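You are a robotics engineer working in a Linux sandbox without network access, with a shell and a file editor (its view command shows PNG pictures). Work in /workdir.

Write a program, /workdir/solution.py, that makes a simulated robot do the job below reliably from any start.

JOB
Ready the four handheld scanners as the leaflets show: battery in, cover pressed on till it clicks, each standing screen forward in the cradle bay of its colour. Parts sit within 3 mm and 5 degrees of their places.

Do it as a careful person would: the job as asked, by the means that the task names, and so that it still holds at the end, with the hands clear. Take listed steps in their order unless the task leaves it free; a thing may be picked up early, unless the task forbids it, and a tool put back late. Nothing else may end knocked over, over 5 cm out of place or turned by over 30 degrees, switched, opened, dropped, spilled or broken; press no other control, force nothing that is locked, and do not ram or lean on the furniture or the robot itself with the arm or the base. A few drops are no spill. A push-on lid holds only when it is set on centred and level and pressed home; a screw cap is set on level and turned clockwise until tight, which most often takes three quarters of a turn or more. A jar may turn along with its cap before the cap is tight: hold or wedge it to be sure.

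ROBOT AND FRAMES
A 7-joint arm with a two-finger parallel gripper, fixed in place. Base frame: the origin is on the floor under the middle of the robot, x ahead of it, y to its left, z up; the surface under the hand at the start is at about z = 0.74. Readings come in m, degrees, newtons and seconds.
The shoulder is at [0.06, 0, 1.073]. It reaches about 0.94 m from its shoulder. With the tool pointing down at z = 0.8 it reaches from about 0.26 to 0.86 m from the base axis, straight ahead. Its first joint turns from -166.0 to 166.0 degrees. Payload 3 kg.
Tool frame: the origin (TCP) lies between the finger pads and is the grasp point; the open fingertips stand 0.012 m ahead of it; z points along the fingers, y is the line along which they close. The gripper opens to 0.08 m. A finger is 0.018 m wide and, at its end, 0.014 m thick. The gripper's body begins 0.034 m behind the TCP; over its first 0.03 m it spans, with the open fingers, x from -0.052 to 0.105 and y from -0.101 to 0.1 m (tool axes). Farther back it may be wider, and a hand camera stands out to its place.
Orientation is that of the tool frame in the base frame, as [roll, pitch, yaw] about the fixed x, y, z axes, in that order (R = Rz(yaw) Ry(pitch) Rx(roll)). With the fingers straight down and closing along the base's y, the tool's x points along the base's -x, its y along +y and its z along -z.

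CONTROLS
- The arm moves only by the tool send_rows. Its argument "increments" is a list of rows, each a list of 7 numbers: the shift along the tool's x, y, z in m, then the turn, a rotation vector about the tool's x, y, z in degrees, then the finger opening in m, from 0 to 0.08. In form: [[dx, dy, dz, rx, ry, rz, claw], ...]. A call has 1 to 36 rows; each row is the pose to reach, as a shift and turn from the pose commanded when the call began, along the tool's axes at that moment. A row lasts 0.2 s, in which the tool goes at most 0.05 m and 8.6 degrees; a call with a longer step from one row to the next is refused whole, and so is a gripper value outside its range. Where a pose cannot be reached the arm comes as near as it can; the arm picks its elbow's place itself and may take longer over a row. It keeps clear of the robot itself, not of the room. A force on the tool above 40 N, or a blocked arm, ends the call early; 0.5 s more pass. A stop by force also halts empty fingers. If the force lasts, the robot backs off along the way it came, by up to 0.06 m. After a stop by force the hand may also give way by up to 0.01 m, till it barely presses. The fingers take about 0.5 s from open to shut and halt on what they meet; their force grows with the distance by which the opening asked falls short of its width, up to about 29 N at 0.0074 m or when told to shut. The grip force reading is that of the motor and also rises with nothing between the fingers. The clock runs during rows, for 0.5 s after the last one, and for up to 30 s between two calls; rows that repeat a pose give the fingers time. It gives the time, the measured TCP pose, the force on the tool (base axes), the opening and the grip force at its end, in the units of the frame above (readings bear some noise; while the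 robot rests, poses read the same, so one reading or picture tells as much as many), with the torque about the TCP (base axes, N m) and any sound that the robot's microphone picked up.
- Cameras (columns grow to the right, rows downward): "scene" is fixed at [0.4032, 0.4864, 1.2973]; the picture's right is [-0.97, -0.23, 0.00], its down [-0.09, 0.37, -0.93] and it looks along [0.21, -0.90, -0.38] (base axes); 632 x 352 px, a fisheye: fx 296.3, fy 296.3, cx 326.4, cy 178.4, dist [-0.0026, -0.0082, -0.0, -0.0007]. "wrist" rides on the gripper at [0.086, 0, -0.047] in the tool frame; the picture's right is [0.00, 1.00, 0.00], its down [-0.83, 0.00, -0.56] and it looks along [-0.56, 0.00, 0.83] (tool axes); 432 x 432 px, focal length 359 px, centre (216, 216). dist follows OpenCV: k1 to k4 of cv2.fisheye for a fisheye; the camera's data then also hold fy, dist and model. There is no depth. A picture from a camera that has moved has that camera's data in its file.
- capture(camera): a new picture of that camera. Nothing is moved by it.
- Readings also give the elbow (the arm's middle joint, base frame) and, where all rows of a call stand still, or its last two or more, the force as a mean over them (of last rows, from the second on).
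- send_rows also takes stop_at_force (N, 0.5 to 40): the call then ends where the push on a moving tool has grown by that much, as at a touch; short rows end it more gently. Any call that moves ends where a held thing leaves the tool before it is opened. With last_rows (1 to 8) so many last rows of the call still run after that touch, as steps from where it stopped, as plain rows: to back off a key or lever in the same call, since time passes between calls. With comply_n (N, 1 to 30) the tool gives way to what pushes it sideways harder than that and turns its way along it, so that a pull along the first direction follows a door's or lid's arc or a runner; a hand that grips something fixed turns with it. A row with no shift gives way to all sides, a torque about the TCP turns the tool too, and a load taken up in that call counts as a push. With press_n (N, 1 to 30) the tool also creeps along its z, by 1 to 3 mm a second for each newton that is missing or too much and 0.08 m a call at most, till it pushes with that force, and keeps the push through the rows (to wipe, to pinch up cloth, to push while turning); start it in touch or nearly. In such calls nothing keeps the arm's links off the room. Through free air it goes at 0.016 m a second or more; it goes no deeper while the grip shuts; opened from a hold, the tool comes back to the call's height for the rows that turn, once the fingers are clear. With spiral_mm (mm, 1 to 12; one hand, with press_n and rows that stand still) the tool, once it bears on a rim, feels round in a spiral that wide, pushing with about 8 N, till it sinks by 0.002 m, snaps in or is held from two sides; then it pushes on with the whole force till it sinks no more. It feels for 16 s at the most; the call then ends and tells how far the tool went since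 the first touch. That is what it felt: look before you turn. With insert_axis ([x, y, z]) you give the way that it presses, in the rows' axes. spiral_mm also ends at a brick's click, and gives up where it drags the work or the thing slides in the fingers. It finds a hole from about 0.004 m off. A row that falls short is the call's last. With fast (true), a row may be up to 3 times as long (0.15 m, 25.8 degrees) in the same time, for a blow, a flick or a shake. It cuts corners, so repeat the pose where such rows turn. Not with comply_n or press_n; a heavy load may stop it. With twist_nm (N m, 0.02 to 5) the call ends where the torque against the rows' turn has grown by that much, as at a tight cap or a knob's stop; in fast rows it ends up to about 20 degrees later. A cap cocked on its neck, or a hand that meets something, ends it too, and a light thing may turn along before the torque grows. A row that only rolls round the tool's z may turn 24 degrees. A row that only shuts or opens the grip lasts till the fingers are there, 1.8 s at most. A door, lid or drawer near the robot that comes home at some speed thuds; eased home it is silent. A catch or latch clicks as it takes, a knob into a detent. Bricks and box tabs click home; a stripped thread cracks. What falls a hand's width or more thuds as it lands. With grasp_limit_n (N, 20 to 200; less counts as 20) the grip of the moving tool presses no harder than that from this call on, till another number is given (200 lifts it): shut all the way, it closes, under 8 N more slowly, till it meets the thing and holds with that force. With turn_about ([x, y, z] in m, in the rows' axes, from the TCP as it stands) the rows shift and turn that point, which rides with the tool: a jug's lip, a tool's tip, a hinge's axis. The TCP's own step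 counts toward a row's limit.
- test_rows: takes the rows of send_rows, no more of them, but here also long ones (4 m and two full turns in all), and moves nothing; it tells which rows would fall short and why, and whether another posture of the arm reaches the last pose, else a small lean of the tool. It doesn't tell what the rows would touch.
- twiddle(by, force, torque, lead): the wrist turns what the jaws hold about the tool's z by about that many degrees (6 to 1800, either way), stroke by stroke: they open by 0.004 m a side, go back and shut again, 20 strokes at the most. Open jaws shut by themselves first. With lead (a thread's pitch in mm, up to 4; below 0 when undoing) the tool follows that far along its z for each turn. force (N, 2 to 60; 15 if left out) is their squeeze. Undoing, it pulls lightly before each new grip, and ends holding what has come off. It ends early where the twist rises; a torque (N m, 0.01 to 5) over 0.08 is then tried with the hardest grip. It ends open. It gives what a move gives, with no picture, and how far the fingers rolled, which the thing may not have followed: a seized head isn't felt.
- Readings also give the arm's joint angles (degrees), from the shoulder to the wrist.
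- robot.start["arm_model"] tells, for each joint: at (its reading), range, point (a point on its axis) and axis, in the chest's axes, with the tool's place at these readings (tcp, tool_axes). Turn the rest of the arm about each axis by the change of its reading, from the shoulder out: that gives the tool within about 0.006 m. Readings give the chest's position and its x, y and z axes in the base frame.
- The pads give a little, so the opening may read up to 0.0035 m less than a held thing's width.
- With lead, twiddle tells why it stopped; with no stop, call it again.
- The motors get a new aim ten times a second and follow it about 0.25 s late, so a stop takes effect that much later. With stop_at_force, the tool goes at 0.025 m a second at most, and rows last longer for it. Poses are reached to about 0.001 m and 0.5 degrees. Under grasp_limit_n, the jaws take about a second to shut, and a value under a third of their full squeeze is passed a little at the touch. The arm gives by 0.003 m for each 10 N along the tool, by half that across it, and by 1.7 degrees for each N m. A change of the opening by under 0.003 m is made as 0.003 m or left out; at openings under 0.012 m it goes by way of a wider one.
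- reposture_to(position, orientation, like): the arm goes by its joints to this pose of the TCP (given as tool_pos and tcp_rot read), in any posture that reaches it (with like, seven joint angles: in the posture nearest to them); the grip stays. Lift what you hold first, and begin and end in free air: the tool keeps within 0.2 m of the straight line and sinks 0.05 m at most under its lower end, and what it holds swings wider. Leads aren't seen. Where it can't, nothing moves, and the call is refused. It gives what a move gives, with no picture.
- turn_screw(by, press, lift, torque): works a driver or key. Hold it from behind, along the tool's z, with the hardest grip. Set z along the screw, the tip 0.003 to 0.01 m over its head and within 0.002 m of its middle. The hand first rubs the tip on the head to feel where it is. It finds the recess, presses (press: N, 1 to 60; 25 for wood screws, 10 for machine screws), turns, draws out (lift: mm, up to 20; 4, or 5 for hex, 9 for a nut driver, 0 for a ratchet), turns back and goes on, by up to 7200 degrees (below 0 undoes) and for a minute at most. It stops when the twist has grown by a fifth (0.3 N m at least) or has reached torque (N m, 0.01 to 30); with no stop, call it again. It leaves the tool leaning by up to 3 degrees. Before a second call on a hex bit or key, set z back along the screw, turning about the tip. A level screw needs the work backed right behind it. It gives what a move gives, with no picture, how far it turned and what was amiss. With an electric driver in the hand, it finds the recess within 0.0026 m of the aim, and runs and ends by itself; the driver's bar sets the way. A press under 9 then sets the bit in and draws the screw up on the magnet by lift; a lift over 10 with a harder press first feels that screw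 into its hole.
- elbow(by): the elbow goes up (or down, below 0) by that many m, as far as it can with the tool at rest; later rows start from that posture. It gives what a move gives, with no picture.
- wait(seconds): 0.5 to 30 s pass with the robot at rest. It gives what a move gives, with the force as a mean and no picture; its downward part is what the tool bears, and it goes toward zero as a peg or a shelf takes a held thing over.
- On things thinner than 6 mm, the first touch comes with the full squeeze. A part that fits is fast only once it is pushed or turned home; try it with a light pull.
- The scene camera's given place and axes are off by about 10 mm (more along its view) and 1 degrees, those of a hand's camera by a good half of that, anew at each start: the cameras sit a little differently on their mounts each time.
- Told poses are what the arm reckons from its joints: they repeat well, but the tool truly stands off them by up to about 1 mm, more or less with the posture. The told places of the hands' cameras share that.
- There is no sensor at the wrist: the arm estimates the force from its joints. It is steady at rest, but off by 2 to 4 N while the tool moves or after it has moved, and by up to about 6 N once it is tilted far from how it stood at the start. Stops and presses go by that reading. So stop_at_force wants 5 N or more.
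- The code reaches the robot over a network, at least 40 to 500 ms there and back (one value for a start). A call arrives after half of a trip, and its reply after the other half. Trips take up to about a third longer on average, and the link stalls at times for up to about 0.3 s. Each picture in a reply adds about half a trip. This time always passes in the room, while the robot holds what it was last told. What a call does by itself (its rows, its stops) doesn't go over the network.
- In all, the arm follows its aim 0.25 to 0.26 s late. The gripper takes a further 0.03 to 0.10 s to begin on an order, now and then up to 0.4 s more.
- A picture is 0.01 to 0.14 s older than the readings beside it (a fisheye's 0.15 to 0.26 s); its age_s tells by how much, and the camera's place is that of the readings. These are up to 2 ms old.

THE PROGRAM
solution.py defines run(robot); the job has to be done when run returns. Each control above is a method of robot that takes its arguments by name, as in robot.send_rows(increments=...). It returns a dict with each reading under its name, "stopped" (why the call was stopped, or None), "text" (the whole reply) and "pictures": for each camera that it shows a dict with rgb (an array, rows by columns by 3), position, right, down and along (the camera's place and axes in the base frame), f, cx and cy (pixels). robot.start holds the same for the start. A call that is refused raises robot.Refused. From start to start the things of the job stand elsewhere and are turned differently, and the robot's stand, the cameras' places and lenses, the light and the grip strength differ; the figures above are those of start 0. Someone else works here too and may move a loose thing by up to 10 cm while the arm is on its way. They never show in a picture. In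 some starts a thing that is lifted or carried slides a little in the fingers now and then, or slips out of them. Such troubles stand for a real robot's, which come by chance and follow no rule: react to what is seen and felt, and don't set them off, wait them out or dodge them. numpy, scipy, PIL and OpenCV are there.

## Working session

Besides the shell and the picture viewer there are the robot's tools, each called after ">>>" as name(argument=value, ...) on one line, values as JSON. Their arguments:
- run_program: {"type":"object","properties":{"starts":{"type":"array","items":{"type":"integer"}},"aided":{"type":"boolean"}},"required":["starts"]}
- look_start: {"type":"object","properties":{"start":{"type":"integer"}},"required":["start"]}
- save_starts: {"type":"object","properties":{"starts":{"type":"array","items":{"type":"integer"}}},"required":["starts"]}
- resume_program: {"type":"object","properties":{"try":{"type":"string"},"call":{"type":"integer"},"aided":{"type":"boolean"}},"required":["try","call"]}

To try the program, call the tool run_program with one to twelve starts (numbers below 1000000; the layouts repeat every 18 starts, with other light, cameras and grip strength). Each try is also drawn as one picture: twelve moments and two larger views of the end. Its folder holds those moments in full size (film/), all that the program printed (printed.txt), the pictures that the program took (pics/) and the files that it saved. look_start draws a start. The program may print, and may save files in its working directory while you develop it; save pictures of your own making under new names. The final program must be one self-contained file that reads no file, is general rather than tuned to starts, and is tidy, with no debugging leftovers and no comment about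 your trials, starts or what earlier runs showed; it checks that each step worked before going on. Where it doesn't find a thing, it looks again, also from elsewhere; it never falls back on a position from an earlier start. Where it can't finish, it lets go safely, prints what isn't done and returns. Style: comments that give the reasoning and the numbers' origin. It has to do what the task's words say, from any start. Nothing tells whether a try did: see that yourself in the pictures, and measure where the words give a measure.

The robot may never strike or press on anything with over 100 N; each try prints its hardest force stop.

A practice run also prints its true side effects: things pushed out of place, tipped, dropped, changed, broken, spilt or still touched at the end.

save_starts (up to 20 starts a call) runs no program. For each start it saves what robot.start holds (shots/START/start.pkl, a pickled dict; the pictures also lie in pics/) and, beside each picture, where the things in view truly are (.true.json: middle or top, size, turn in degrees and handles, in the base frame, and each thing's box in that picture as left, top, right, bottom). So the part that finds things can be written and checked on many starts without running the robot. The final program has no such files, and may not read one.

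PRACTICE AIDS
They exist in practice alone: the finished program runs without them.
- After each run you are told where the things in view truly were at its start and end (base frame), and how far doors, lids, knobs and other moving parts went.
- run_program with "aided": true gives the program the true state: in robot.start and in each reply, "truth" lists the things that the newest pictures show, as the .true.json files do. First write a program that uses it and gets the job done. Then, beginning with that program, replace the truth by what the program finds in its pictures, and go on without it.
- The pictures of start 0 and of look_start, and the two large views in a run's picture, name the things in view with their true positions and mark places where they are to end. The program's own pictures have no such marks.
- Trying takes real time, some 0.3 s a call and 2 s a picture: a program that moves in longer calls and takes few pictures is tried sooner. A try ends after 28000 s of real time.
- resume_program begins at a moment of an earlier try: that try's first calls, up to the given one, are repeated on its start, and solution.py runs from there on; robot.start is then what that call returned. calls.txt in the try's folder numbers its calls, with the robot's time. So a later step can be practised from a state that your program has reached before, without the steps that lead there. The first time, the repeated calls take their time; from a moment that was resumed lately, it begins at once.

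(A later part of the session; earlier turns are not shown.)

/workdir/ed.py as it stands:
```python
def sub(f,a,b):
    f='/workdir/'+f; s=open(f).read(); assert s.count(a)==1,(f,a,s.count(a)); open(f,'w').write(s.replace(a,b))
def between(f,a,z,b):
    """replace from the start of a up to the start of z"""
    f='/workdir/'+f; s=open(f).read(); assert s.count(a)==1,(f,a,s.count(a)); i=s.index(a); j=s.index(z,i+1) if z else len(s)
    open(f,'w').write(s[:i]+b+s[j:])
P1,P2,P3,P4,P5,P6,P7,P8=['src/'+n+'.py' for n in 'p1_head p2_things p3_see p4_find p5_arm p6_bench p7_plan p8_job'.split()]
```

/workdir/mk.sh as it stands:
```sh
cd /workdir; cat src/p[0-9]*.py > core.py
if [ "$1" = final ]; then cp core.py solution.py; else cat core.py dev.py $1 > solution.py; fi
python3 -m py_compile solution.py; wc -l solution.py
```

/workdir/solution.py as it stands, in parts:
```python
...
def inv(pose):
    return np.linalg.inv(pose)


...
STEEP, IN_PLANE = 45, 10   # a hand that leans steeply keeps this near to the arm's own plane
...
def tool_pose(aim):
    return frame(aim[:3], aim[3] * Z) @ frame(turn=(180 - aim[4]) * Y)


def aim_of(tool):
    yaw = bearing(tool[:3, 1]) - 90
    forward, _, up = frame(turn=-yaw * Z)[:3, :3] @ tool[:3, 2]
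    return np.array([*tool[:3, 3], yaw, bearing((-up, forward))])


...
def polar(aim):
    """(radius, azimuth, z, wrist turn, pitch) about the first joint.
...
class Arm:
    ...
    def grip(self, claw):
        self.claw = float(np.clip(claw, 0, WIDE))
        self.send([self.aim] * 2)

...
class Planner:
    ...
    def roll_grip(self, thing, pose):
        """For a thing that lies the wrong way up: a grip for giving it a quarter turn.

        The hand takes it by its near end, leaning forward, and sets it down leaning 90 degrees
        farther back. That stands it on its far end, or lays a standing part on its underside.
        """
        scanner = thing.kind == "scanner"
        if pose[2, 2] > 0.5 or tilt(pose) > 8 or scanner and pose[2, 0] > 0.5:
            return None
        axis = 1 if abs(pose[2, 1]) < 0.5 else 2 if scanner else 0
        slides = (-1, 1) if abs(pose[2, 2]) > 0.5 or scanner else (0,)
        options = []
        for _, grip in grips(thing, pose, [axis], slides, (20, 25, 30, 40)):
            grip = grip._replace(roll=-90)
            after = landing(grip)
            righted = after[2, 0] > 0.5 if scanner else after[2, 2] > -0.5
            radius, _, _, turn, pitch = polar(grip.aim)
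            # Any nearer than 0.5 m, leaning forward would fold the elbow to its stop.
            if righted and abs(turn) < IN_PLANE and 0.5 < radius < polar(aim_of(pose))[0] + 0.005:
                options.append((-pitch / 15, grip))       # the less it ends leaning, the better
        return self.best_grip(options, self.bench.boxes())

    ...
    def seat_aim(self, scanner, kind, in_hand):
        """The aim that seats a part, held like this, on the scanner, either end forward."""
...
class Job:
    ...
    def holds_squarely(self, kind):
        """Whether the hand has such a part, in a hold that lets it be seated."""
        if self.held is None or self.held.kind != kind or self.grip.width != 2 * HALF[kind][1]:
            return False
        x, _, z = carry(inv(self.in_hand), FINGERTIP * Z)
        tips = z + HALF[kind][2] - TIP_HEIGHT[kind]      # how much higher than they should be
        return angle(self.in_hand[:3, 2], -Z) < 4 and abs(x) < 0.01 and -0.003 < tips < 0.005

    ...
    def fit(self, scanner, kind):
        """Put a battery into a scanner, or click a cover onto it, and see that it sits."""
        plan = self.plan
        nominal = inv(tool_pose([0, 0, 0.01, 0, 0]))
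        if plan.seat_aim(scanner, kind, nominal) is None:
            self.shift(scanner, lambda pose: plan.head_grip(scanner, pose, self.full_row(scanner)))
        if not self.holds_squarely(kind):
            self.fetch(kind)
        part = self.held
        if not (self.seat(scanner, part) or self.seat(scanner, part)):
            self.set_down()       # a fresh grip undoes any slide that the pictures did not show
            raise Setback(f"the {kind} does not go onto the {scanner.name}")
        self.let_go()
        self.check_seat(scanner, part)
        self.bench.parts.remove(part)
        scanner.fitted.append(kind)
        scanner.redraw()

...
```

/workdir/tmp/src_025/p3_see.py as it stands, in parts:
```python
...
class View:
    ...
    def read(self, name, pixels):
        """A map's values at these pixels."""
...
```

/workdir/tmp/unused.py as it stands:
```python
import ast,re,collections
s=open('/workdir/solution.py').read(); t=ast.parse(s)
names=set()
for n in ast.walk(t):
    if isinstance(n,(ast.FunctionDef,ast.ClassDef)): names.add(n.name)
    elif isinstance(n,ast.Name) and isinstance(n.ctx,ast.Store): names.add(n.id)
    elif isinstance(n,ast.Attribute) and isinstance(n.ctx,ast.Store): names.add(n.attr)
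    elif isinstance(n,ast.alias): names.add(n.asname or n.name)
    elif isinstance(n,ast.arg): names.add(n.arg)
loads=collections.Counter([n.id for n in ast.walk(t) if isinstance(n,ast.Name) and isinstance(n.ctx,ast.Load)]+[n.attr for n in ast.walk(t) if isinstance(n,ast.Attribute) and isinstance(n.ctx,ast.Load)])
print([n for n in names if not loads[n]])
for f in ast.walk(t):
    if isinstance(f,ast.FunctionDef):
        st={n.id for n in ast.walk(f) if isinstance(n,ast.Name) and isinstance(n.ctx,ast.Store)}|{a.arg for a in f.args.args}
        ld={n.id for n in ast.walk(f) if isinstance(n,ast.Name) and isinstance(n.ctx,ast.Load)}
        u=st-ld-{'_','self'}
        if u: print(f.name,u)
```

```bash
cd /workdir && cat > tmp/e.py <<'E'
exec(open('/workdir/ed.py').read())
sub(P8,"""        nominal = inv(tool_pose([0, 0, 0.01, 0, 0]))
        if plan.seat_aim(scanner, kind, nominal) is None:
""","""        in_hand = self.in_hand if self.holds_squarely(kind) else inv(tool_pose([0, 0, 0.01, 0, 0]))
        if plan.seat_aim(scanner, kind, in_hand) is None:
""")
sub(P7,"""            radius, _, _, turn, pitch = polar(grip.aim)
            # Any nearer than 0.5 m, leaning forward would fold the elbow to its stop.
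            if righted and abs(turn) < IN_PLANE and 0.5 < radius < polar(aim_of(pose))[0] + 0.005:
""","""            radius, _, _, turn, pitch = polar(grip.aim)
            # Any nearer than 0.51 m, leaning forward would fold the elbow to its stop.
            if righted and abs(turn) < IN_PLANE and 0.51 < radius < polar(aim_of(pose))[0] + 0.005:
""")
E
python3 tmp/e.py && sh mk.sh final && awk 'length>100' solution.py; python3 tmp/unused.py; cat src/p3_see.py src/p4_find.py
```

```text
2016 solution.py
['_', 'run', '__init__']
# -------------------------------------------------------------------------------------- seeing

# Hue and saturation of each paint in the plane of log(red / green) and log(blue / green), with
# the table's colour as the white balance. Shadows leave these ratios alone.
PAINTS = {"red": (-10, 1.2), "yellow": (-75, 1.4), "green": (-133, 0.8), "blue": (143, 0.7)}
CELL = 0.004                      # of the top-down maps, which span 1.1 m round the base
PLAN_AXIS = np.arange(-1.1, 1.1, CELL)
# How far a fit may be expected to move a thing: shifts, then turns. Zero holds it.
SWUNG = (0.005, 0.001, 0.003, 1, 3, 1)       # tool axes: the pads fix y, and turns about x and z
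SLID = (0.002, 0.002, 0.002, 0, 0, 0)
PROPPED = (0.003, 0.003, 0.003, 3, 3, 3)
ANYHOW = (0.01, 0.01, 0.01, 10, 10, 10)
GOOD = 0.7                        # the least quality of a fit that is believed
FAIR = 0.5                        # the same, for a fit that only bears out what was expected


def cells_of(points):
    """The indices of these points in a top-down map."""
    cells = np.round((points[..., :2] - PLAN_AXIS[0]) / CELL).astype(int)
    return tuple(np.moveaxis(np.clip(cells, 0, len(PLAN_AXIS) - 1), -1, 0))


def table_colour(pictures):
    """The table's colour in this light: it is the commonest of the bluish greys."""
    pixels = np.concatenate([cv2.GaussianBlur(np.float32(rgb), (0, 0), 1.5)[::8, ::8].reshape(-1, 3)
                             for rgb in pictures])
    tint = np.log((pixels[:, ::2] + 2) / (pixels[:, 1:2] + 2))
    # In neutral light its tint is (-0.17, 0.06); a camera's cast shifts that by up to 0.2.
    near = (np.hypot(*(tint - mode).T) < 0.05
            for mode in grid(np.arange(-0.41, 0.04, 0.02), np.arange(-0.12, 0.27, 0.02)))
    return np.median(pixels[max(near, key=np.sum)], axis=0)


class Camera:
    """What all pictures share: the mount's error and the table's colour and height."""

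    def __init__(self):
        self.error = np.eye(4)
        self.doubt = 0.007        # of the camera's place, till it is calibrated
        self.white = None
        self.table = 0.74

    @property
    def lying(self):
        """The leeway of a thing on the table; its height is as doubtful as the camera's."""
        return 0.02, 0.02, self.doubt, 0, 0, 20


class View:
    """One wrist picture, with the hand's state at that moment."""

    def __init__(self, picture, tool, opening, camera, held=()):
        self.rgb = picture["rgb"].astype(np.float32)
        self.told = frame(picture["position"])
        axes = np.transpose([picture[name] for name in ("right", "down", "along")])
        self.told[:3, :3] = Rotation.from_matrix(axes).as_matrix()
        self.focal = picture["f"]
        self.centre = np.array([picture["cx"], picture["cy"]]) - 0.5   # pixel middles are whole
        self.tool, self.opening, self.camera = tool, opening, camera
        self.held = held          # boxes of what is in the hand
        self.maps = None

    @property
    def eye(self):
        return (self.told @ self.camera.error)[:3, 3]

    def project(self, points, error=None):
        local = carry(inv(self.told @ (self.camera.error if error is None else error)), points)
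        return self.centre + self.focal * local[..., :2] / np.maximum(local[..., 2:], 1e-3)

    def on_plane(self, pixels, height):
        """Where the pixels' lines of sight meet a level plane; nearly level ones are cut short."""
        rays = np.c_[(pixels - self.centre) / self.focal, np.ones(len(pixels))]
        rays = rays @ (self.told @ self.camera.error)[:3, :3].T
        return self.eye + rays * (height - self.eye[2]) / np.minimum(rays[:, 2:], -0.2)

    def shows(self, points, boxes=()):
        """Which points are in the picture, clear of the fingers and not behind the boxes."""
        pixels = self.project(points)
        inside = ((pixels > 3) & (pixels < np.array(self.rgb.shape[1::-1]) - 4)).all(1)
        half = np.array([0.011, 0.015, 0.027]) + self.camera.doubt
        fingers = [(self.tool @ frame((0, side * (self.opening / 2 + 0.016), -0.015)), half)
                   for side in (-1, 1)]
        # An edge in front of the black pads shows no better than one behind them.
        beyond = points + 2 * (points - self.eye)
        return inside & ~hidden(self.eye, beyond, fingers) & ~hidden(self.eye, points, boxes)

    def layer(self, name):
        """A map that is about 1 higher on the named colour than on the table."""
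        if self.maps is None:
            level = np.log((cv2.GaussianBlur(self.rgb, (0, 0), 1) + 2) / (self.camera.white + 2))
            level = level.astype(np.float32)
            a, b, light = level[..., 0] - level[..., 1], level[..., 2] - level[..., 1], level.max(2)
            saturation, hue = np.hypot(a, b), bearing((a, b))
            self.maps = {paint: ramp(saturation, 0.3 * full, 0.7 * full)
                         * ramp(np.abs(wrap(hue - own)), 35, 18)
                         for paint, (own, full) in PAINTS.items()}
            # Black and white are both 0.2 warmer than the table; their brightness tells which.
            grey = ramp(a - b, 0.04, 0.17) * ramp(saturation, 0.5, 0.3)
            black = 0.6 * (grey - light - ramp(saturation, 0.3, 0.7))
            self.maps.update(white=0.7 * grey + 0.4 * light, black=black,
                             light=light, rgb=self.rgb,
                             table=ramp(saturation, 0.13, 0.07), any=np.ones_like(light))
        return self.maps[name]

    def read(self, name, pixels):
        """A map's values at these pixels."""
        count = pixels.size // 2
        rows = np.resize(pixels.astype(np.float32), (count // 256 + 1, 256, 2))   # remap wants 2-D
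        values = cv2.remap(self.layer(name), rows, None, cv2.INTER_LINEAR,
                           borderMode=cv2.BORDER_REPLICATE)
        depth = values.shape[2:]
        return values.reshape(-1, *depth)[:count].reshape(pixels.shape[:-1] + depth)

    def read_own(self, colours, pixels):
        """For each point (first axis), the map of that point's own colour."""
        values = np.zeros(pixels.shape[:-1], np.float32)
        for colour in set(colours):
            values[colours == colour] = self.read(colour, pixels[colours == colour])
        return values

    @cached_property
    def from_above(self):
        """The map cells that show, 10 mm up at the things' mid height: indices, and pixels."""
        cells = np.stack(np.meshgrid(PLAN_AXIS, PLAN_AXIS, indexing="ij"), -1)
        near = np.linalg.norm(cells - self.eye[:2], axis=2) < 0.7
        points = np.c_[cells[near], np.full(near.sum(), self.camera.table + 0.01)]
        good = self.shows(points, self.held)
        return np.argwhere(near)[good], self.project(points[good])


def image_normals(view, pose, points):
    """Where outline points lie in the picture, and the unit normals out of their colour."""
    pixels, along, out = (view.project(carry(pose, points["at"] + 1e-4 * step))
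                          for step in (0, points["along"], points["b"]))
    normal = (along - pixels)[:, ::-1] * [1, -1]
    normal *= np.sign((normal * (out - pixels)).sum(1, keepdims=True))
    return pixels, normal / (np.linalg.norm(normal, axis=1, keepdims=True) + 1e-12)


class Match:
    """The picture's edges that lie within reach (pixels) of a thing's outline at a pose."""

    def __init__(self, view, thing, pose, reach, boxes=()):
        points = thing.silhouette(pose, view.eye)
        shows = view.shows(carry(pose, points["at"]), boxes)
        self.view, self.seen = view, shows.mean()
        # The outlines are true to 0.5 mm, which from close by is more than a pixel.
        self.slack = np.clip(0.0005 * view.focal / np.linalg.norm(pose[:3, 3] - view.eye), 1, 2)
        self.reach = reach = round(2 * reach * self.slack) / 2
        self.points = points = points[shows]
        self.pixels, self.normal = image_normals(view, pose, points)
        self.offset = self.weight = np.zeros(len(points))
        self.found = self.pixels
        if not len(points):
            return
        steps = np.arange(-reach - 3, reach + 3.1, 0.5)
        across = self.pixels[:, None] + steps[:, None] * self.normal[:, None]
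        sideways = self.normal[:, None, ::-1] * [1, -1]
        lines = [across + shift * sideways for shift in (-1.5, 0, 1.5)]
        rgb = np.mean([view.read("rgb", line) for line in lines], 0)
        colour = np.mean([view.read_own(points["colour"], line) for line in lines], 0)
        # The colour's fall from 2.5 px inside to 2.5 px outside says which edge is the thing's
        # own and not a shadow's; the steepest change of the picture says where exactly it is.
        slope = np.linalg.norm(gaussian_filter1d(rgb, 1.3, axis=1, order=1), axis=2)[:, 5:-5]
        fall = np.clip(colour[:, :-10] - colour[:, 10:], 0, 0.7)
        steps, mid = steps[6:-6], slope[:, 1:-1]
        peak = (mid >= slope[:, :-2]) & (mid >= slope[:, 2:])
        merit = peak * np.sqrt(mid) * fall[:, 1:-1] ** 2 * np.exp(-0.5 * (steps / reach) ** 2)
        row, best = np.arange(len(points)), merit.argmax(1)
        before, top, after = (slope[row, best + k] for k in range(3))
        self.offset = steps[best] + 0.25 * (after - before) / (2 * top - before - after + 1e-6)
        self.weight = (merit[row, best] > 0) * ramp(fall[row, best + 1], 0.1, 0.3)
        self.offset = np.where(self.weight > 0, self.offset, 0)
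        self.found = self.pixels + self.offset[:, None] * self.normal

    def share(self, group=slice(None)):
        """The share of the points, or of a group of them, that have their edge where it belongs."""
        agrees = (self.weight * ramp(np.abs(self.offset) / self.slack, 2, 1))[group]
        return agrees.sum() / max(len(agrees), 5)

    @property
    def quality(self):
        """The share of agreeing points; the worse of lengthwise and crosswise edges counts double.

        Or else a scanner that is shifted along itself, or taken end for end, would seem to fit.
        """
        lengthwise = np.abs(self.points["along"][:, 0]) > 0.5
        shares = [self.share(lengthwise), self.share(~lengthwise)]
        return (sum(shares) + min(shares)) / 3

    def misfit(self, pose, error=None):
        pixels = self.view.project(carry(pose, self.points["at"]), error)
        return ((pixels - self.found) * self.normal).sum(1)


def least_misfit(misfit, weight, leeway, start, scale):
    """Robust Gauss-Newton steps; leeway is each value's expected distance from zero."""
    leeway, values = np.array(leeway, float), start.copy()
    units = np.diag(leeway)[leeway > 0]
    for _ in range(4):
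        now = misfit(values)
        slopes = np.transpose([(misfit(values + 1e-3 * unit) - now) / 1e-3 for unit in units])
        trust = weight / (1 + (now / scale) ** 2)
        pull = slopes.T @ (trust * now) + values[leeway > 0] / leeway[leeway > 0]
        values -= np.linalg.solve((slopes.T * trust) @ slopes + np.eye(len(units)), pull) @ units
    return values


def refine(view, thing, start, leeway, boxes=(), axes=np.eye(3), reaches=(7, 4, 2.5, 2.5)):
    """Pull the outline onto the picture's edges. Gives the pose and its last match."""
    twist = np.zeros(6)
    for reach in reaches:
        match = Match(view, thing, nudge(start, twist, axes), reach, boxes)
        twist = least_misfit(lambda t: match.misfit(nudge(start, t, axes)), match.weight,
                             leeway, twist, match.reach / 4)
    pose = nudge(start, twist, axes)
    return pose, Match(view, thing, pose, 2.5, boxes)


def search(view, thing, guesses, shifts, leeway, boxes=(), axes=np.eye(3), keep=3):
    """Try every guess at every shift for colour contrast along the outline; refine the best."""
    ranked = []
    for guess in guesses:
        points = thing.silhouette(guess, view.eye)
        at = carry(guess, points["at"])
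        shows = view.shows(at, boxes)
        if shows.sum() < 12:
            continue
        normal = image_normals(view, guess, points[shows])[1][:, None]
        pixels = view.project(at[shows, None] + shifts)
        # 2.5 mm to either side of the edge spans the steps between the shifts.
        band = normal * max(2.5, 0.0025 * view.focal / np.linalg.norm(guess[:3, 3] - view.eye))
        inner, outer = (view.read_own(points["colour"][shows], pixels + s * band) for s in (-1, 1))
        score = np.clip(inner - outer, -0.2, 0.7).sum(0) / np.sqrt(shows.sum() * len(shows))
        ranked.append((score.max(), frame(shifts[score.argmax()]) @ guess))
    ranked.sort(key=lambda entry: -entry[0])
    fits = [refine(view, thing, pose, leeway, boxes, axes) for _, pose in ranked[:keep]]
    return max(fits, key=lambda fit: fit[1].quality * fit[1].seen ** 0.3, default=(None, None))


def blobs(view, colour):
    """Middles (x, y) of the patches of a colour that have table round them, the widest first."""
    cells, pixels = view.from_above
    if not len(cells):
        return []
    corner = cells.min(0)
    cells = tuple((cells - corner).T)

    def mean(values, radius):
        sheet = np.zeros(np.max(cells, axis=1) + 1, np.float32)
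        sheet[cells] = values
        disc = cv2.getStructuringElement(cv2.MORPH_ELLIPSE, (2 * round(radius / CELL) + 1,) * 2)
        return cv2.filter2D(sheet, -1, disc / disc.sum(), borderType=cv2.BORDER_CONSTANT)

    own, table = view.read(colour, pixels), view.read("table", pixels)
    # 16 mm fits within the narrowest patch, a battery; 60 mm reaches past any thing's side.
    around = mean(table, 0.06)
    contrast = mean(own, 0.016) - mean(own * table, 0.06) / (around + 1e-3) * mean(1, 0.016)
    height = cv2.GaussianBlur(np.clip(contrast, 0, 0.9), (0, 0), 0.008 / CELL)
    peaks = (height == cv2.dilate(height, np.ones((7, 7)))) & (contrast > 0.45) & (around > 0.12)
    return PLAN_AXIS[np.argwhere(peaks)[np.argsort(-height[peaks])] + corner]


def table_round(match):
    """The share of a matched outline that has bare table just outside it."""
    outer = ~match.points["painted"] & (match.points["radius"] > 0)
    if not outer.any():
        return 0.0
    return match.view.read("table", (match.pixels + 5 * match.normal)[outer]).mean()


def table_shifts(count):
    return grid(*[np.arange(-count, count + 1) * 0.004] * 2, [0])


def resting(thing, pose, table):
    """The pose, raised or lowered so that the thing rests on the table."""
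    lowest = min(carry(place, grid(*zip(-half, half)))[:, 2].min()
                 for place, half in thing.boxes(pose))
    return frame((table - lowest) * Z) @ pose


def tilt(pose):
    """How far the most nearly upright axis is from upright."""
    return np.degrees(np.arccos(min(np.abs(pose[2, :3]).max(), 1)))


def level(pose):
    """The pose with its most nearly upright axis set quite upright."""
    axis = np.abs(pose[2, :3]).argmax()
    pivot = np.cross(pose[:3, axis] * np.sign(pose[2, axis]), Z)
    turn = pivot / (np.linalg.norm(pivot) + 1e-12) * tilt(pose)
    return nudge(pose, np.r_[0, 0, 0, turn], np.eye(3))


def settled(thing, pose, table):
    """The pose set flat on the table if it is nearly so. If not, the thing rests on something."""
    flat = resting(thing, level(pose), table)
    return flat if tilt(pose) < 8 and gap(flat, pose) < 0.006 else pose


def spot(view, model, boxes):
    """Things like the model that lie on the table, as (merit, pose).

    Nothing is sought behind the boxes, which are those of things already accounted for.
    """
    camera = view.camera
    # A scanner's widest patch of colour is its tail; the small parts look alike end for end.
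    scanner = model.kind == "scanner"
    flat = resting(model, frame(0.05 * X * scanner), camera.table)
    found, taken = [], list(boxes)
    for x, y in blobs(view, model.colour):
        if hidden(view.eye, np.array([[x, y, camera.table + 0.01]]), taken)[0]:
            continue
        guesses = [frame((x, y, 0), yaw * Z) @ flat
                   for yaw in (range(0, 360, 8) if scanner else range(0, 180, 12))]
        pose, match = search(view, model, guesses, table_shifts(3), camera.lying, taken)
        if match and match.quality > GOOD and match.seen > 0.65 and table_round(match) > 0.3:
            found.append((match.quality * match.seen, resting(model, pose, camera.table)))
            taken += model.boxes(pose)
    return found


def upturned(view, part):
    """Whether a close view shows the underside of a part that lies flat."""
    axes = [np.arange(-half, half, 0.0005) for half in part.half[:2]]
    points = carry(level(part.pose), grid(*axes, [0])) + part.half[2] * Z
    face = np.log(view.read("rgb", view.project(points)) + 3).reshape(len(axes[0]), -1, 3)
    if part.kind == "battery":
        # The white print on top has 0.7 to 1.1 more log(red / blue); the underside is plain.
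        redness = (face[..., 0] - face[..., 2])[10:-10, 10:-10]
        return np.percentile(redness, 95) - np.median(redness) < 0.35
    # A cover's rim is about 1 brighter than the hollow 3 mm farther in; on top it is 0.25 at most.
    sides = [np.rot90(face.mean(2), k)[14:-14] for k in range(4)]
    return np.mean([np.median(side[:, 3] - side[:, 9]) for side in sides]) > 0.45


def spot_cradle(view, cradle, boxes):
    """The best fit of the row of labels, taking each patch of paint for each of the bays."""
    table = view.camera.table
    patches = [(x, y, table) for colour in COLOURS[:3] for x, y in blobs(view, colour)
               if not hidden(view.eye, np.array([[x, y, table + 0.01]]), boxes)[0]]
    # The cradle faces the robot, give or take 40 degrees. Seen aslant, a bay's two labels make
    # one patch 28 mm in front of it.
    guesses = [frame(patch, (bearing(patch) + turn) * Z) @ frame((0.028, -y, 0))
               for patch, y, turn in product(patches[:4], BAYS_Y, range(-40, 41, 2))]
    return search(view, cradle, guesses, table_shifts(3), view.camera.lying, boxes, keep=5)


def bay_colours(view, cradle):
    """For each colour, the y of the bay whose labels have it."""
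    labels = grid([0], BAYS_Y, [0])[:, None] + np.concatenate(
        [label + grid([0], np.linspace(-0.018, 0.018, 5), [0])
         for label in (FLAT_LABEL, UPRIGHT_LABEL)])
    pixels = view.project(carry(cradle.pose, labels))
    shares = np.array([view.read(colour, pixels).mean(1) for colour in COLOURS])
    return {COLOURS[row]: BAYS_Y[column]
            for row, column in zip(*linear_sum_assignment(shares, maximize=True))}


def calibrate(camera, thing, matches, boxes):
    """Find the camera's error, and the table's height, from matches of one thing from all round.

    Only the right error makes all views agree on where the thing lies. Tells whether they do.
    """
    start, values = thing.pose, np.zeros(12)
    leeway = (0.02, 0.02, 0.002, 0, 0, 10) + (0.007,) * 3 + (0.7,) * 3

    def misfit(trial):
        pose, error = nudge(start, trial[:6], np.eye(3)), frame(trial[6:9], trial[9:])
        return np.concatenate([match.misfit(pose, error) for match in matches])

    for scale in (10, 3, 1, 0.6, 0.5):
        weight = np.concatenate([match.weight for match in matches])
        values = least_misfit(misfit, weight, leeway, values, scale)
        pose, camera.error = nudge(start, values[:6], np.eye(3)), frame(values[6:9], values[9:])
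        if scale <= 1:
            matches = [Match(match.view, thing, pose, 3, boxes) for match in matches]
    if min(match.quality for match in matches) < GOOD:
        camera.error = np.eye(4)
        return False
    camera.table += values[2]
    camera.doubt = 0.001
    return True
```

```bash
cd /workdir && cat > tmp/e.py <<'E'
exec(open('/workdir/ed.py').read())
sub(P8,"""        in_hand = self.in_hand if self.holds_squarely(kind) else inv(""","""        # The plain grip will put the grasp point about 10 mm above the part's middle.
        in_hand = self.in_hand if self.holds_squarely(kind) else inv(""")
E
python3 tmp/e.py && sh mk.sh final && awk 'length>100' solution.py; grep -n -i "trial\|start [0-9]\|open(\|pickle\|debug" solution.py; rm -rf tmp/src_031; cp -r src tmp/src_031; md5sum solution.py
```

```text
2017 solution.py
620:    def misfit(trial):
621:        pose, error = nudge(start, trial[:6], np.eye(3)), frame(trial[6:9], trial[9:])
254f24b9180b938c9eeb853786cb4a7c  solution.py
```

>>> run_program(starts=[60,61,62,63,64,65,66,67,68,69,70,71])

```text
start 60: the program ran to its end; ended at 514 s after 279 calls; force stops 0; side effects: none; picture: runs/031_start60/film.png
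truly, at the start (base frame, m): yellow handheld scanner middle [0.624, 0.066, 0.752], turned 91.0 degrees; blue battery middle [0.498, 0.069, 0.748], turned 159.0 degrees; red handheld scanner middle [0.464, 0.287, 0.752], turned 95.0 degrees; blue battery middle [0.475, 0.199, 0.748], turned 71.0 degrees; green handheld scanner middle [0.611, -0.026, 0.752], turned 76.0 degrees; blue battery middle [0.572, 0.375, 0.748], turned -42.0 degrees; white handheld scanner middle [0.633, 0.167, 0.752], turned 91.0 degrees; blue battery middle [0.532, 0.472, 0.748], turned -174.0 degrees; black battery cover middle [0.512, -0.188, 0.746], turned -56.0 degrees; black battery cover middle [0.606, -0.15, 0.746], turned 3.0 degrees; black battery cover middle [0.693, -0.35, 0.746], turned 166.0 degrees; black battery cover middle [0.692, -0.153, 0.746], turned 155.0 degrees
truly, at the end (base frame, m): yellow handheld scanner middle [0.78, 0.232, 0.831], turned 90.0 degrees; red handheld scanner middle [0.78, 0.143, 0.831], turned 90.0 degrees; green handheld scanner middle [0.78, 0.055, 0.831], turned 90.0 degrees; white handheld scanner middle [0.78, -0.033, 0.831], turned 90.0 degrees; black battery cover middle [0.799, 0.232, 0.835], turned -90.0 degrees
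Setback: the fingers met something beside the cover.
Setback: the cover is no longer where it was.

start 61: the program ran to its end; ended at 560 s after 303 calls; force stops 0; side effects: none; picture: runs/031_start61/film.png
truly, at the start (base frame, m): yellow handheld scanner middle [0.441, 0.359, 0.752], turned -44.0 degrees; blue battery middle [0.269, 0.739, 0.748], turned -52.0 degrees; red handheld scanner middle [0.321, 0.598, 0.752], turned -155.0 degrees; blue battery middle [0.164, 0.683, 0.748], turned -150.0 degrees; green handheld scanner middle [0.567, 0.381, 0.752], turned 135.0 degrees; blue battery middle [0.271, 0.501, 0.748], turned 39.0 degrees; white handheld scanner middle [0.386, 0.435, 0.752], turned 141.0 degrees; blue battery middle [0.24, 0.815, 0.748], turned 62.0 degrees; black battery cover middle [0.574, 0.251, 0.746], turned -14.0 degrees; black battery cover middle [0.495, 0.16, 0.746], turned 133.0 degrees; black battery cover middle [0.747, 0.381, 0.746], turned -14.0 degrees; black battery cover middle [0.834, 0.289, 0.746], turned 59.0 degrees
truly, at the end (base frame, m): yellow handheld scanner middle [0.493, 0.68, 0.831], turned 135.0 degrees; red handheld scanner middle [0.555, 0.619, 0.831], turned 135.0 degrees; green handheld scanner middle [0.618, 0.556, 0.831], turned 135.0 degrees; white handheld scanner middle [0.68, 0.495, 0.831], turned 135.0 degrees; black battery cover middle [0.506, 0.693, 0.835], turned -45.0 degrees

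start 62: the program ran to its end; ended at 551 s after 317 calls; force stops 0; side effects: none; picture: runs/031_start62/film.png
truly, at the start (base frame, m): yellow handheld scanner middle [0.534, 0.12, 0.752], turned 121.0 degrees; blue battery middle [0.572, 0.323, 0.748], turned 152.0 degrees; red handheld scanner middle [0.62, 0.232, 0.752], turned 90.0 degrees; blue battery middle [0.43, 0.246, 0.748], turned -127.0 degrees; green handheld scanner middle [0.626, -0.023, 0.752], turned 82.0 degrees; blue battery middle [0.503, 0.476, 0.748], turned -88.0 degrees; white handheld scanner middle [0.707, 0.328, 0.752], turned 98.0 degrees; blue battery middle [0.598, 0.419, 0.748], turned -161.0 degrees; black battery cover middle [0.518, -0.141, 0.746], turned 11.0 degrees; black battery cover middle [0.528, -0.238, 0.746], turned -18.0 degrees; black battery cover middle [0.639, -0.114, 0.746], turned -81.0 degrees; black battery cover middle [0.696, -0.215, 0.746], turned 9.0 degrees
truly, at the end (base frame, m): yellow handheld scanner middle [0.78, 0.233, 0.831], turned 90.0 degrees; red handheld scanner middle [0.781, 0.145, 0.831], turned 90.0 degrees; green handheld scanner middle [0.781, 0.056, 0.831], turned 90.0 degrees; white handheld scanner middle [0.78, -0.032, 0.831], turned 90.0 degrees; black battery cover middle [0.798, 0.233, 0.835], turned 90.0 degrees
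Setback: the fingers met something beside the cover.
Setback: the cover is no longer where it was.

start 63: the program ran to its end; ended at 530 s after 295 calls; force stops 0; side effects: none; picture: runs/031_start63/film.png
truly, at the start (base frame, m): yellow handheld scanner middle [0.616, 0.34, 0.752], turned 151.0 degrees; blue battery middle [0.41, 0.346, 0.748], turned 27.0 degrees; red handheld scanner middle [0.535, 0.206, 0.752], turned -85.0 degrees; blue battery middle [0.689, 0.192, 0.748], turned -147.0 degrees; green handheld scanner middle [0.499, -0.084, 0.752], turned -152.0 degrees; blue battery middle [0.743, 0.522, 0.748], turned 7.0 degrees; white handheld scanner middle [0.634, 0.047, 0.752], turned 95.0 degrees; blue battery middle [0.772, 0.311, 0.748], turned 143.0 degrees; black battery cover middle [0.615, -0.331, 0.746], turned 160.0 degrees; black battery cover middle [0.511, -0.332, 0.746], turned -171.0 degrees; black battery cover middle [0.704, -0.213, 0.746], turned -36.0 degrees; black battery cover middle [0.721, -0.378, 0.746], turned -143.0 degrees
truly, at the end (base frame, m): yellow handheld scanner middle [0.779, 0.182, 0.831], turned 90.0 degrees; red handheld scanner middle [0.78, 0.094, 0.831], turned 90.0 degrees; green handheld scanner middle [0.781, 0.006, 0.831], turned 90.0 degrees; white handheld scanner middle [0.78, -0.082, 0.831], turned 90.0 degrees

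start 64: the program ran to its end; ended at 579 s after 314 calls; force stops 0; side effects: none; picture: runs/031_start64/film.png
truly, at the start (base frame, m): yellow handheld scanner middle [0.633, 0.006, 0.752], turned 79.0 degrees; blue battery middle [0.681, 0.33, 0.748], turned 87.0 degrees; red handheld scanner middle [0.566, 0.238, 0.752], turned -24.0 degrees; blue battery middle [0.786, 0.394, 0.748], turned -33.0 degrees; green handheld scanner middle [0.685, -0.295, 0.752], turned 0.0 degrees; blue battery middle [0.449, 0.329, 0.748], turned -119.0 degrees; white handheld scanner middle [0.551, 0.106, 0.752], turned -88.0 degrees; blue battery middle [0.644, 0.486, 0.748], turned 85.0 degrees; black battery cover middle [0.479, -0.024, 0.746], turned -79.0 degrees; black battery cover middle [0.599, -0.344, 0.746], turned 145.0 degrees; black battery cover middle [0.788, -0.252, 0.746], turned -137.0 degrees; black battery cover middle [0.482, -0.111, 0.746], turned -11.0 degrees
truly, at the end (base frame, m): yellow handheld scanner middle [0.781, 0.181, 0.831], turned 90.0 degrees; red handheld scanner middle [0.779, 0.094, 0.831], turned 90.0 degrees; green handheld scanner middle [0.78, 0.005, 0.831], turned 90.0 degrees; white handheld scanner middle [0.78, -0.083, 0.831], turned 90.0 degrees; black battery cover middle [0.799, -0.083, 0.835], turned 90.0 degrees
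Setback: the fingers did not get the battery.

start 65: the program ran to its end; ended at 580 s after 312 calls; force stops 0; side effects: none; picture: runs/031_start65/film.png
truly, at the start (base frame, m): yellow handheld scanner middle [0.627, -0.052, 0.752], turned 93.0 degrees; blue battery middle [0.447, 0.206, 0.748], turned -175.0 degrees; red handheld scanner middle [0.593, 0.164, 0.752], turned 56.0 degrees; blue battery middle [0.762, 0.326, 0.748], turned 179.0 degrees; green handheld scanner middle [0.624, -0.128, 0.752], turned 89.0 degrees; blue battery middle [0.688, 0.353, 0.748], turned 113.0 degrees; white handheld scanner middle [0.512, 0.055, 0.752], turned 89.0 degrees; blue battery middle [0.443, 0.336, 0.748], turned 99.0 degrees; black battery cover middle [0.615, -0.209, 0.746], turned 109.0 degrees; black battery cover middle [0.48, -0.341, 0.746], turned -155.0 degrees; black battery cover middle [0.754, -0.284, 0.746], turned 67.0 degrees; black battery cover middle [0.708, -0.4, 0.746], turned 16.0 degrees
truly, at the end (base frame, m): yellow handheld scanner middle [0.78, 0.132, 0.831], turned 90.0 degrees; red handheld scanner middle [0.781, 0.043, 0.831], turned 90.0 degrees; green handheld scanner middle [0.781, -0.044, 0.831], turned 90.0 degrees; white handheld scanner middle [0.781, -0.133, 0.831], turned 90.0 degrees
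Setback: the battery has slid in the fingers.

start 66: the program ran to its end; ended at 735 s after 356 calls; force stops 0; side effects: none; picture: runs/031_start66/film.png
truly, at the start (base frame, m): yellow handheld scanner middle [0.534, 0.012, 0.752], turned -97.0 degrees; blue battery middle [0.677, 0.298, 0.748], turned -150.0 degrees; red handheld scanner middle [0.625, 0.179, 0.752], turned 89.0 degrees; blue battery middle [0.562, 0.351, 0.748], turned 7.0 degrees; green handheld scanner middle [0.743, -0.188, 0.752], turned 72.0 degrees; blue battery middle [0.64, 0.44, 0.748], turned -160.0 degrees; white handheld scanner middle [0.616, 0.098, 0.752], turned 91.0 degrees; blue battery middle [0.79, 0.343, 0.748], turned 51.0 degrees; black battery cover middle [0.534, -0.343, 0.746], turned -25.0 degrees; black battery cover middle [0.574, -0.236, 0.746], turned -36.0 degrees; black battery cover middle [0.399, -0.028, 0.746], turned 69.0 degrees; black battery cover middle [0.676, -0.335, 0.746], turned -21.0 degrees
truly, at the end (base frame, m): yellow handheld scanner middle [0.535, 0.012, 0.752], turned -97.0 degrees; blue battery middle [0.621, 0.179, 0.764], turned 89.0 degrees; red handheld scanner middle [0.625, 0.179, 0.752], turned 89.0 degrees; blue battery middle [0.54, 0.012, 0.764], turned -97.0 degrees; green handheld scanner middle [0.743, -0.188, 0.752], turned 72.0 degrees; blue battery middle [0.739, -0.187, 0.764], turned 72.0 degrees; white handheld scanner middle [0.616, 0.098, 0.752], turned 91.0 degrees; blue battery middle [0.613, 0.098, 0.764], turned 91.0 degrees; black battery cover middle [0.534, -0.343, 0.746], turned -25.0 degrees; black battery cover middle [0.574, -0.236, 0.746], turned -36.0 degrees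; black battery cover middle [0.302, -0.045, 0.746], turned 60.0 degrees; black battery cover middle [0.676, -0.335, 0.746], turned -21.0 degrees
Setback: the fingers did not get the cover.
Setback: the arm does not get to its aim.
Setback: the arm does not get to its aim.
Setback: the arm does not get to its aim.
Setback: the arm does not get to its aim.
Setback: the arm does not get to its aim.
Setback: the arm does not get to its aim.
Setback: the arm does not get to its aim.
Setback: the arm does not get to its aim.
Setback: the arm does not get to its aim.
Setback: the arm does not get to its aim.
Setback: the arm does not get to its aim.
Setback: the arm does not get to its aim.
Setback: the arm does not get to its aim.
Setback: the arm does not get to its aim.
Setback: the arm does not get to its aim.
Setback: the arm does not get to its aim.
Setback: the arm does not get to its aim.
Setback: the arm does not get to its aim.
Setback: the arm does not get to its aim.
Setback: the arm does not get to its aim.
Setback: the arm does not get to its aim.
Setback: the arm does not get to its aim.
Setback: the arm does not get to its aim.
Setback: the arm does not get to its aim.
Setback: the arm does not get to its aim.
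Setback: the arm does not get to its aim.
Setback: the arm does not get to its aim.
Setback: the arm does not get to its aim.
Setback: the arm does not get to its aim.
Setback: the arm does not get to its aim.
Setback: the arm does not get to its aim.
Setback: the arm does not get to its aim.
Not done: the yellow scanner (no cover, not in its bay).
Not done: the red scanner (no cover, not in its bay).
Not done: the green scanner (no cover, not in its bay).
Not done: the white scanner (no cover, not in its bay).

start 67: the program ran to its end; ended at 614 s after 326 calls; force stops 0; side effects: none; picture: runs/031_start67/film.png
truly, at the start (base frame, m): yellow handheld scanner middle [0.607, -0.044, 0.752], turned 101.0 degrees; blue battery middle [0.631, 0.214, 0.748], turned 86.0 degrees; red handheld scanner middle [0.604, 0.061, 0.752], turned 78.0 degrees; blue battery middle [0.777, 0.336, 0.748], turned -85.0 degrees; green handheld scanner middle [0.614, -0.157, 0.752], turned 105.0 degrees; blue battery middle [0.771, 0.242, 0.748], turned -34.0 degrees; white handheld scanner middle [0.42, 0.177, 0.752], turned -42.0 degrees; blue battery middle [0.581, 0.391, 0.748], turned 62.0 degrees; black battery cover middle [0.628, -0.313, 0.746], turned -102.0 degrees; black battery cover middle [0.478, -0.287, 0.746], turned 22.0 degrees; black battery cover middle [0.759, -0.264, 0.746], turned 106.0 degrees; black battery cover middle [0.785, -0.379, 0.746], turned -18.0 degrees
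truly, at the end (base frame, m): yellow handheld scanner middle [0.779, 0.131, 0.831], turned 90.0 degrees; red handheld scanner middle [0.781, 0.043, 0.831], turned 90.0 degrees; green handheld scanner middle [0.78, -0.045, 0.831], turned 90.0 degrees; white handheld scanner middle [0.78, -0.132, 0.831], turned 90.0 degrees; black battery cover middle [0.799, 0.043, 0.835], turned -90.0 degrees; black battery cover middle [0.798, 0.131, 0.835], turned 90.0 degrees; black battery cover middle [0.799, -0.045, 0.835], turned 90.0 degrees; black battery cover middle [0.798, -0.132, 0.835], turned 90.0 degrees
Setback: the battery slipped out of the fingers.

start 68: the program ran to its end; ended at 548 s after 318 calls; force stops 0; side effects: none; picture: runs/031_start68/film.png
truly, at the start (base frame, m): yellow handheld scanner middle [0.599, 0.031, 0.752], turned 105.0 degrees; blue battery middle [0.744, 0.352, 0.748], turned -104.0 degrees; red handheld scanner middle [0.441, 0.282, 0.752], turned 51.0 degrees; blue battery middle [0.742, 0.475, 0.748], turned 20.0 degrees; green handheld scanner middle [0.423, -0.005, 0.752], turned 73.0 degrees; blue battery middle [0.644, 0.401, 0.748], turned 179.0 degrees; white handheld scanner middle [0.617, 0.258, 0.752], turned 150.0 degrees; blue battery middle [0.515, 0.52, 0.748], turned 106.0 degrees; black battery cover middle [0.445, -0.201, 0.746], turned 107.0 degrees; black battery cover middle [0.533, -0.215, 0.746], turned 11.0 degrees; black battery cover middle [0.639, -0.106, 0.746], turned 91.0 degrees; black battery cover middle [0.67, -0.198, 0.746], turned 135.0 degrees
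truly, at the end (base frame, m): yellow handheld scanner middle [0.78, 0.233, 0.831], turned 90.0 degrees; red handheld scanner middle [0.78, 0.144, 0.831], turned 90.0 degrees; green handheld scanner middle [0.78, 0.057, 0.831], turned 90.0 degrees; white handheld scanner middle [0.78, -0.031, 0.831], turned 90.0 degrees; black battery cover middle [0.799, 0.233, 0.835], turned 90.0 degrees
Setback: the fingers did not get the battery.

start 69: the program ran to its end; ended at 476 s after 284 calls; force stops 0; side effects: none; picture: runs/031_start69/film.png
truly, at the start (base frame, m): yellow handheld scanner middle [0.602, 0.044, 0.752], turned 90.0 degrees; blue battery middle [0.65, 0.417, 0.748], turned -157.0 degrees; red handheld scanner middle [0.55, 0.276, 0.752], turned -126.0 degrees; blue battery middle [0.679, 0.201, 0.748], turned 179.0 degrees; green handheld scanner middle [0.597, -0.039, 0.752], turned 91.0 degrees; blue battery middle [0.408, 0.328, 0.748], turned -112.0 degrees; white handheld scanner middle [0.558, 0.122, 0.752], turned -87.0 degrees; blue battery middle [0.518, 0.529, 0.748], turned 19.0 degrees; black battery cover middle [0.668, -0.312, 0.746], turned -99.0 degrees; black battery cover middle [0.382, -0.159, 0.746], turned 178.0 degrees; black battery cover middle [0.46, -0.043, 0.746], turned 173.0 degrees; black battery cover middle [0.725, -0.216, 0.746], turned -111.0 degrees
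truly, at the end (base frame, m): yellow handheld scanner middle [0.779, 0.231, 0.831], turned 90.0 degrees; red handheld scanner middle [0.779, 0.143, 0.831], turned 90.0 degrees; green handheld scanner middle [0.78, 0.055, 0.831], turned 90.0 degrees; white handheld scanner middle [0.78, -0.033, 0.831], turned 90.0 degrees; black battery cover middle [0.799, 0.055, 0.835], turned -90.0 degrees; black battery cover middle [0.798, 0.231, 0.835], turned -90.0 degrees; black battery cover middle [0.798, 0.143, 0.835], turned 90.0 degrees; black battery cover middle [0.799, -0.033, 0.835], turned 90.0 degrees

start 70: the program ran to its end; ended at 517 s after 312 calls; force stops 0; side effects: none; picture: runs/031_start70/film.png
truly, at the start (base frame, m): yellow handheld scanner middle [0.521, 0.365, 0.752], turned -51.0 degrees; blue battery middle [0.233, 0.622, 0.748], turned -7.0 degrees; red handheld scanner middle [0.38, 0.605, 0.752], turned 111.0 degrees; blue battery middle [0.305, 0.466, 0.748], turned 166.0 degrees; green handheld scanner middle [0.544, 0.222, 0.752], turned -48.0 degrees; blue battery middle [0.353, 0.728, 0.748], turned -103.0 degrees; white handheld scanner middle [0.436, 0.473, 0.752], turned 133.0 degrees; blue battery middle [0.276, 0.803, 0.748], turned 9.0 degrees; black battery cover middle [0.768, 0.133, 0.746], turned -143.0 degrees; black battery cover middle [0.685, 0.262, 0.746], turned -51.0 degrees; black battery cover middle [0.728, 0.327, 0.746], turned 41.0 degrees; black battery cover middle [0.79, 0.24, 0.746], turned -89.0 degrees
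truly, at the end (base frame, m): yellow handheld scanner middle [0.528, 0.645, 0.831], turned 135.0 degrees; red handheld scanner middle [0.59, 0.583, 0.831], turned 135.0 degrees; green handheld scanner middle [0.654, 0.521, 0.831], turned 135.0 degrees; white handheld scanner middle [0.715, 0.459, 0.831], turned 135.0 degrees; black battery cover middle [0.728, 0.472, 0.835], turned -45.0 degrees
Setback: the battery has slid in the fingers.

start 71: the program ran to its end; ended at 482 s after 276 calls; force stops 1, the hardest at 40 N; side effects: none; picture: runs/031_start71/film.png
truly, at the start (base frame, m): yellow handheld scanner middle [0.628, -0.091, 0.752], turned 94.0 degrees; blue battery middle [0.47, -0.019, 0.748], turned 44.0 degrees; red handheld scanner middle [0.5, 0.166, 0.752], turned -11.0 degrees; blue battery middle [0.403, 0.186, 0.748], turned 178.0 degrees; green handheld scanner middle [0.628, -0.23, 0.752], turned 44.0 degrees; blue battery middle [0.65, 0.141, 0.748], turned -173.0 degrees; white handheld scanner middle [0.625, 0.008, 0.752], turned 85.0 degrees; blue battery middle [0.612, 0.35, 0.748], turned 101.0 degrees; black battery cover middle [0.67, -0.485, 0.746], turned 30.0 degrees; black battery cover middle [0.451, -0.169, 0.746], turned -80.0 degrees; black battery cover middle [0.474, -0.394, 0.746], turned -13.0 degrees; black battery cover middle [0.609, -0.358, 0.746], turned 68.0 degrees
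truly, at the end (base frame, m): yellow handheld scanner middle [0.78, 0.082, 0.831], turned 90.0 degrees; red handheld scanner middle [0.781, -0.005, 0.831], turned 90.0 degrees; green handheld scanner middle [0.78, -0.093, 0.831], turned 90.0 degrees; white handheld scanner middle [0.781, -0.181, 0.831], turned 90.0 degrees; black battery cover middle [0.798, 0.083, 0.835], turned -90.0 degrees; black battery cover middle [0.799, -0.005, 0.835], turned -90.0 degrees; black battery cover middle [0.798, -0.093, 0.835], turned 90.0 degrees
```

```bash
cd /workdir && ls runs/031_start66 runs/031_start66/film; sed -n 1,3p runs/031_start66/calls.txt; sed -n 128,185p runs/031_start66/calls.txt | cut -c1-220; grep -n -i "limit\|stop" runs/031_start71/calls.txt | grep -v stop_at_force | head
```

```text
runs/031_start66:
calls.txt
film
film.png
pics
printed.txt
solution.py

runs/031_start66/film:
00_0s.png
01_23s.png
02_65s.png
03_95s.png
04_123s.png
05_159s.png
06_230s.png
07_292s.png
08_367s.png
09_455s.png
10_629s.png
11_735s.png
1 1.9 s send_rows
2 2.2 s capture
3 4.8 s send_rows
128 255.7 s send_rows
129 259.9 s send_rows
130 261.1 s send_rows
131 262.6 s send_rows
132 266.2 s send_rows
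133 266.5 s capture
134 272.5 s send_rows
135 274.7 s send_rows
136 275.9 s send_rows
137 277.5 s send_rows
138 277.8 s capture
139 280.0 s send_rows
140 280.3 s capture
141 281.8 s send_rows
142 286.2 s send_rows
143 287.4 s send_rows
144 289.0 s send_rows
145 291.6 s send_rows
146 291.9 s capture
147 293.5 s send_rows
148 295.7 s send_rows
149 296.1 s capture
150 297.6 s send_rows
151 299.1 s send_rows
152 299.4 s capture
153 302.6 s send_rows
154 302.9 s capture
155 304.3 s send_rows
156 308.5 s send_rows
157 309.7 s send_rows
158 311.4 s send_rows
159 313.4 s send_rows
160 315.9 s send_rows
161 317.2 s elbow
162 320.4 s send_rows
163 320.7 s capture
164 324.5 s send_rows
165 324.7 s capture
166 328.4 s send_rows
167 328.8 s capture
168 330.7 s elbow
169 334.9 s send_rows
170 335.2 s capture
171 342.9 s send_rows
172 343.9 s send_rows
173 344.9 s send_rows
174 347.7 s send_rows
175 350.7 s reposture_to
176 351.8 s send_rows
177 355.1 s send_rows
178 356.1 s send_rows
179 357.1 s send_rows
180 359.9 s send_rows
181 363.0 s reposture_to
182 364.1 s send_rows
183 367.4 s send_rows
184 368.4 s send_rows
185 369.4 s send_rows
```

View /workdir/runs/031_start66/film.png

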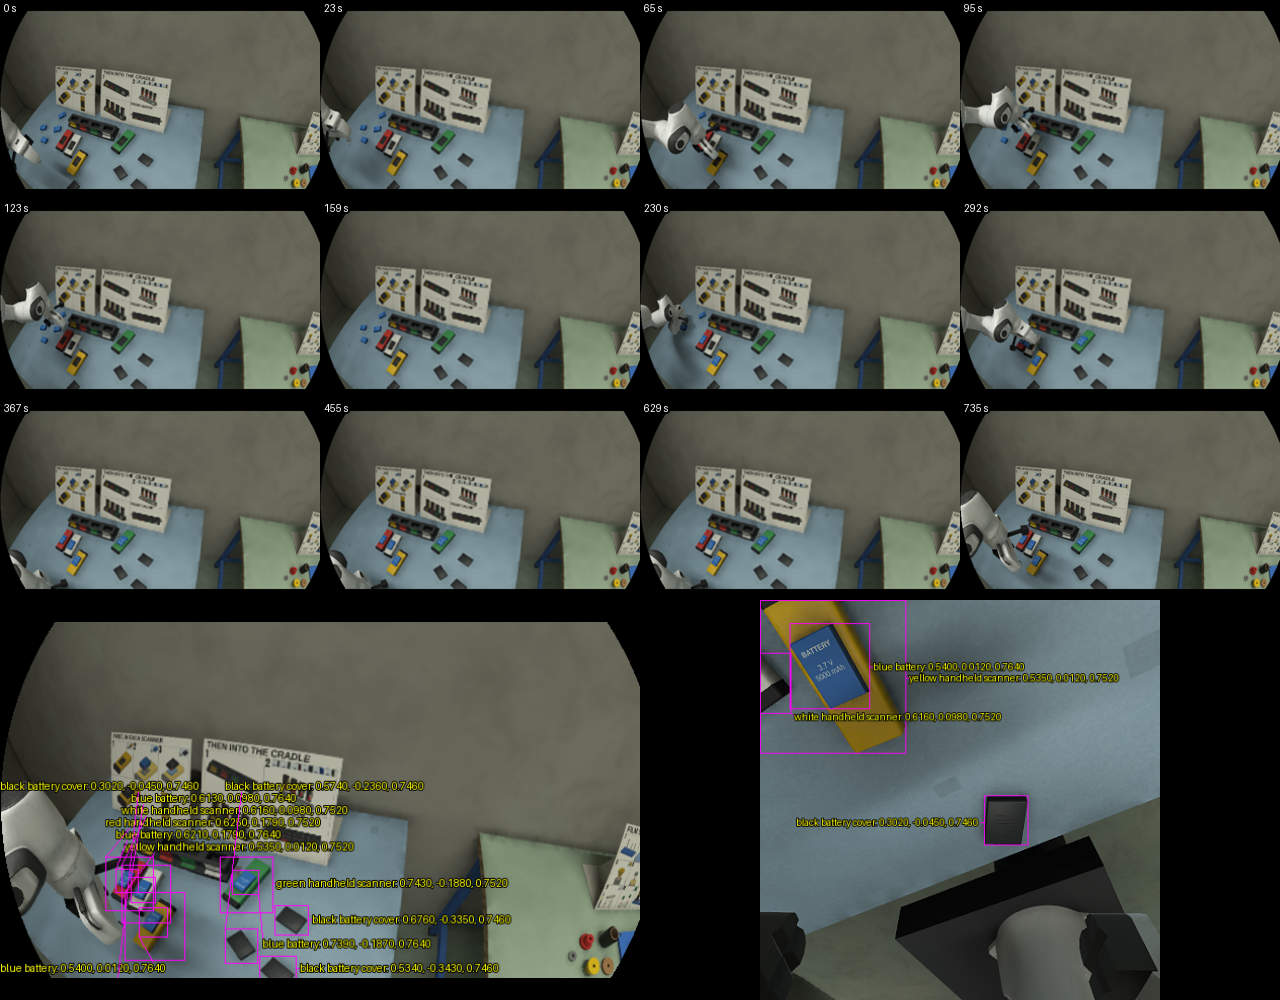

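```bash
cd /workdir && sh mk.sh
```

```text
2097 solution.py
```

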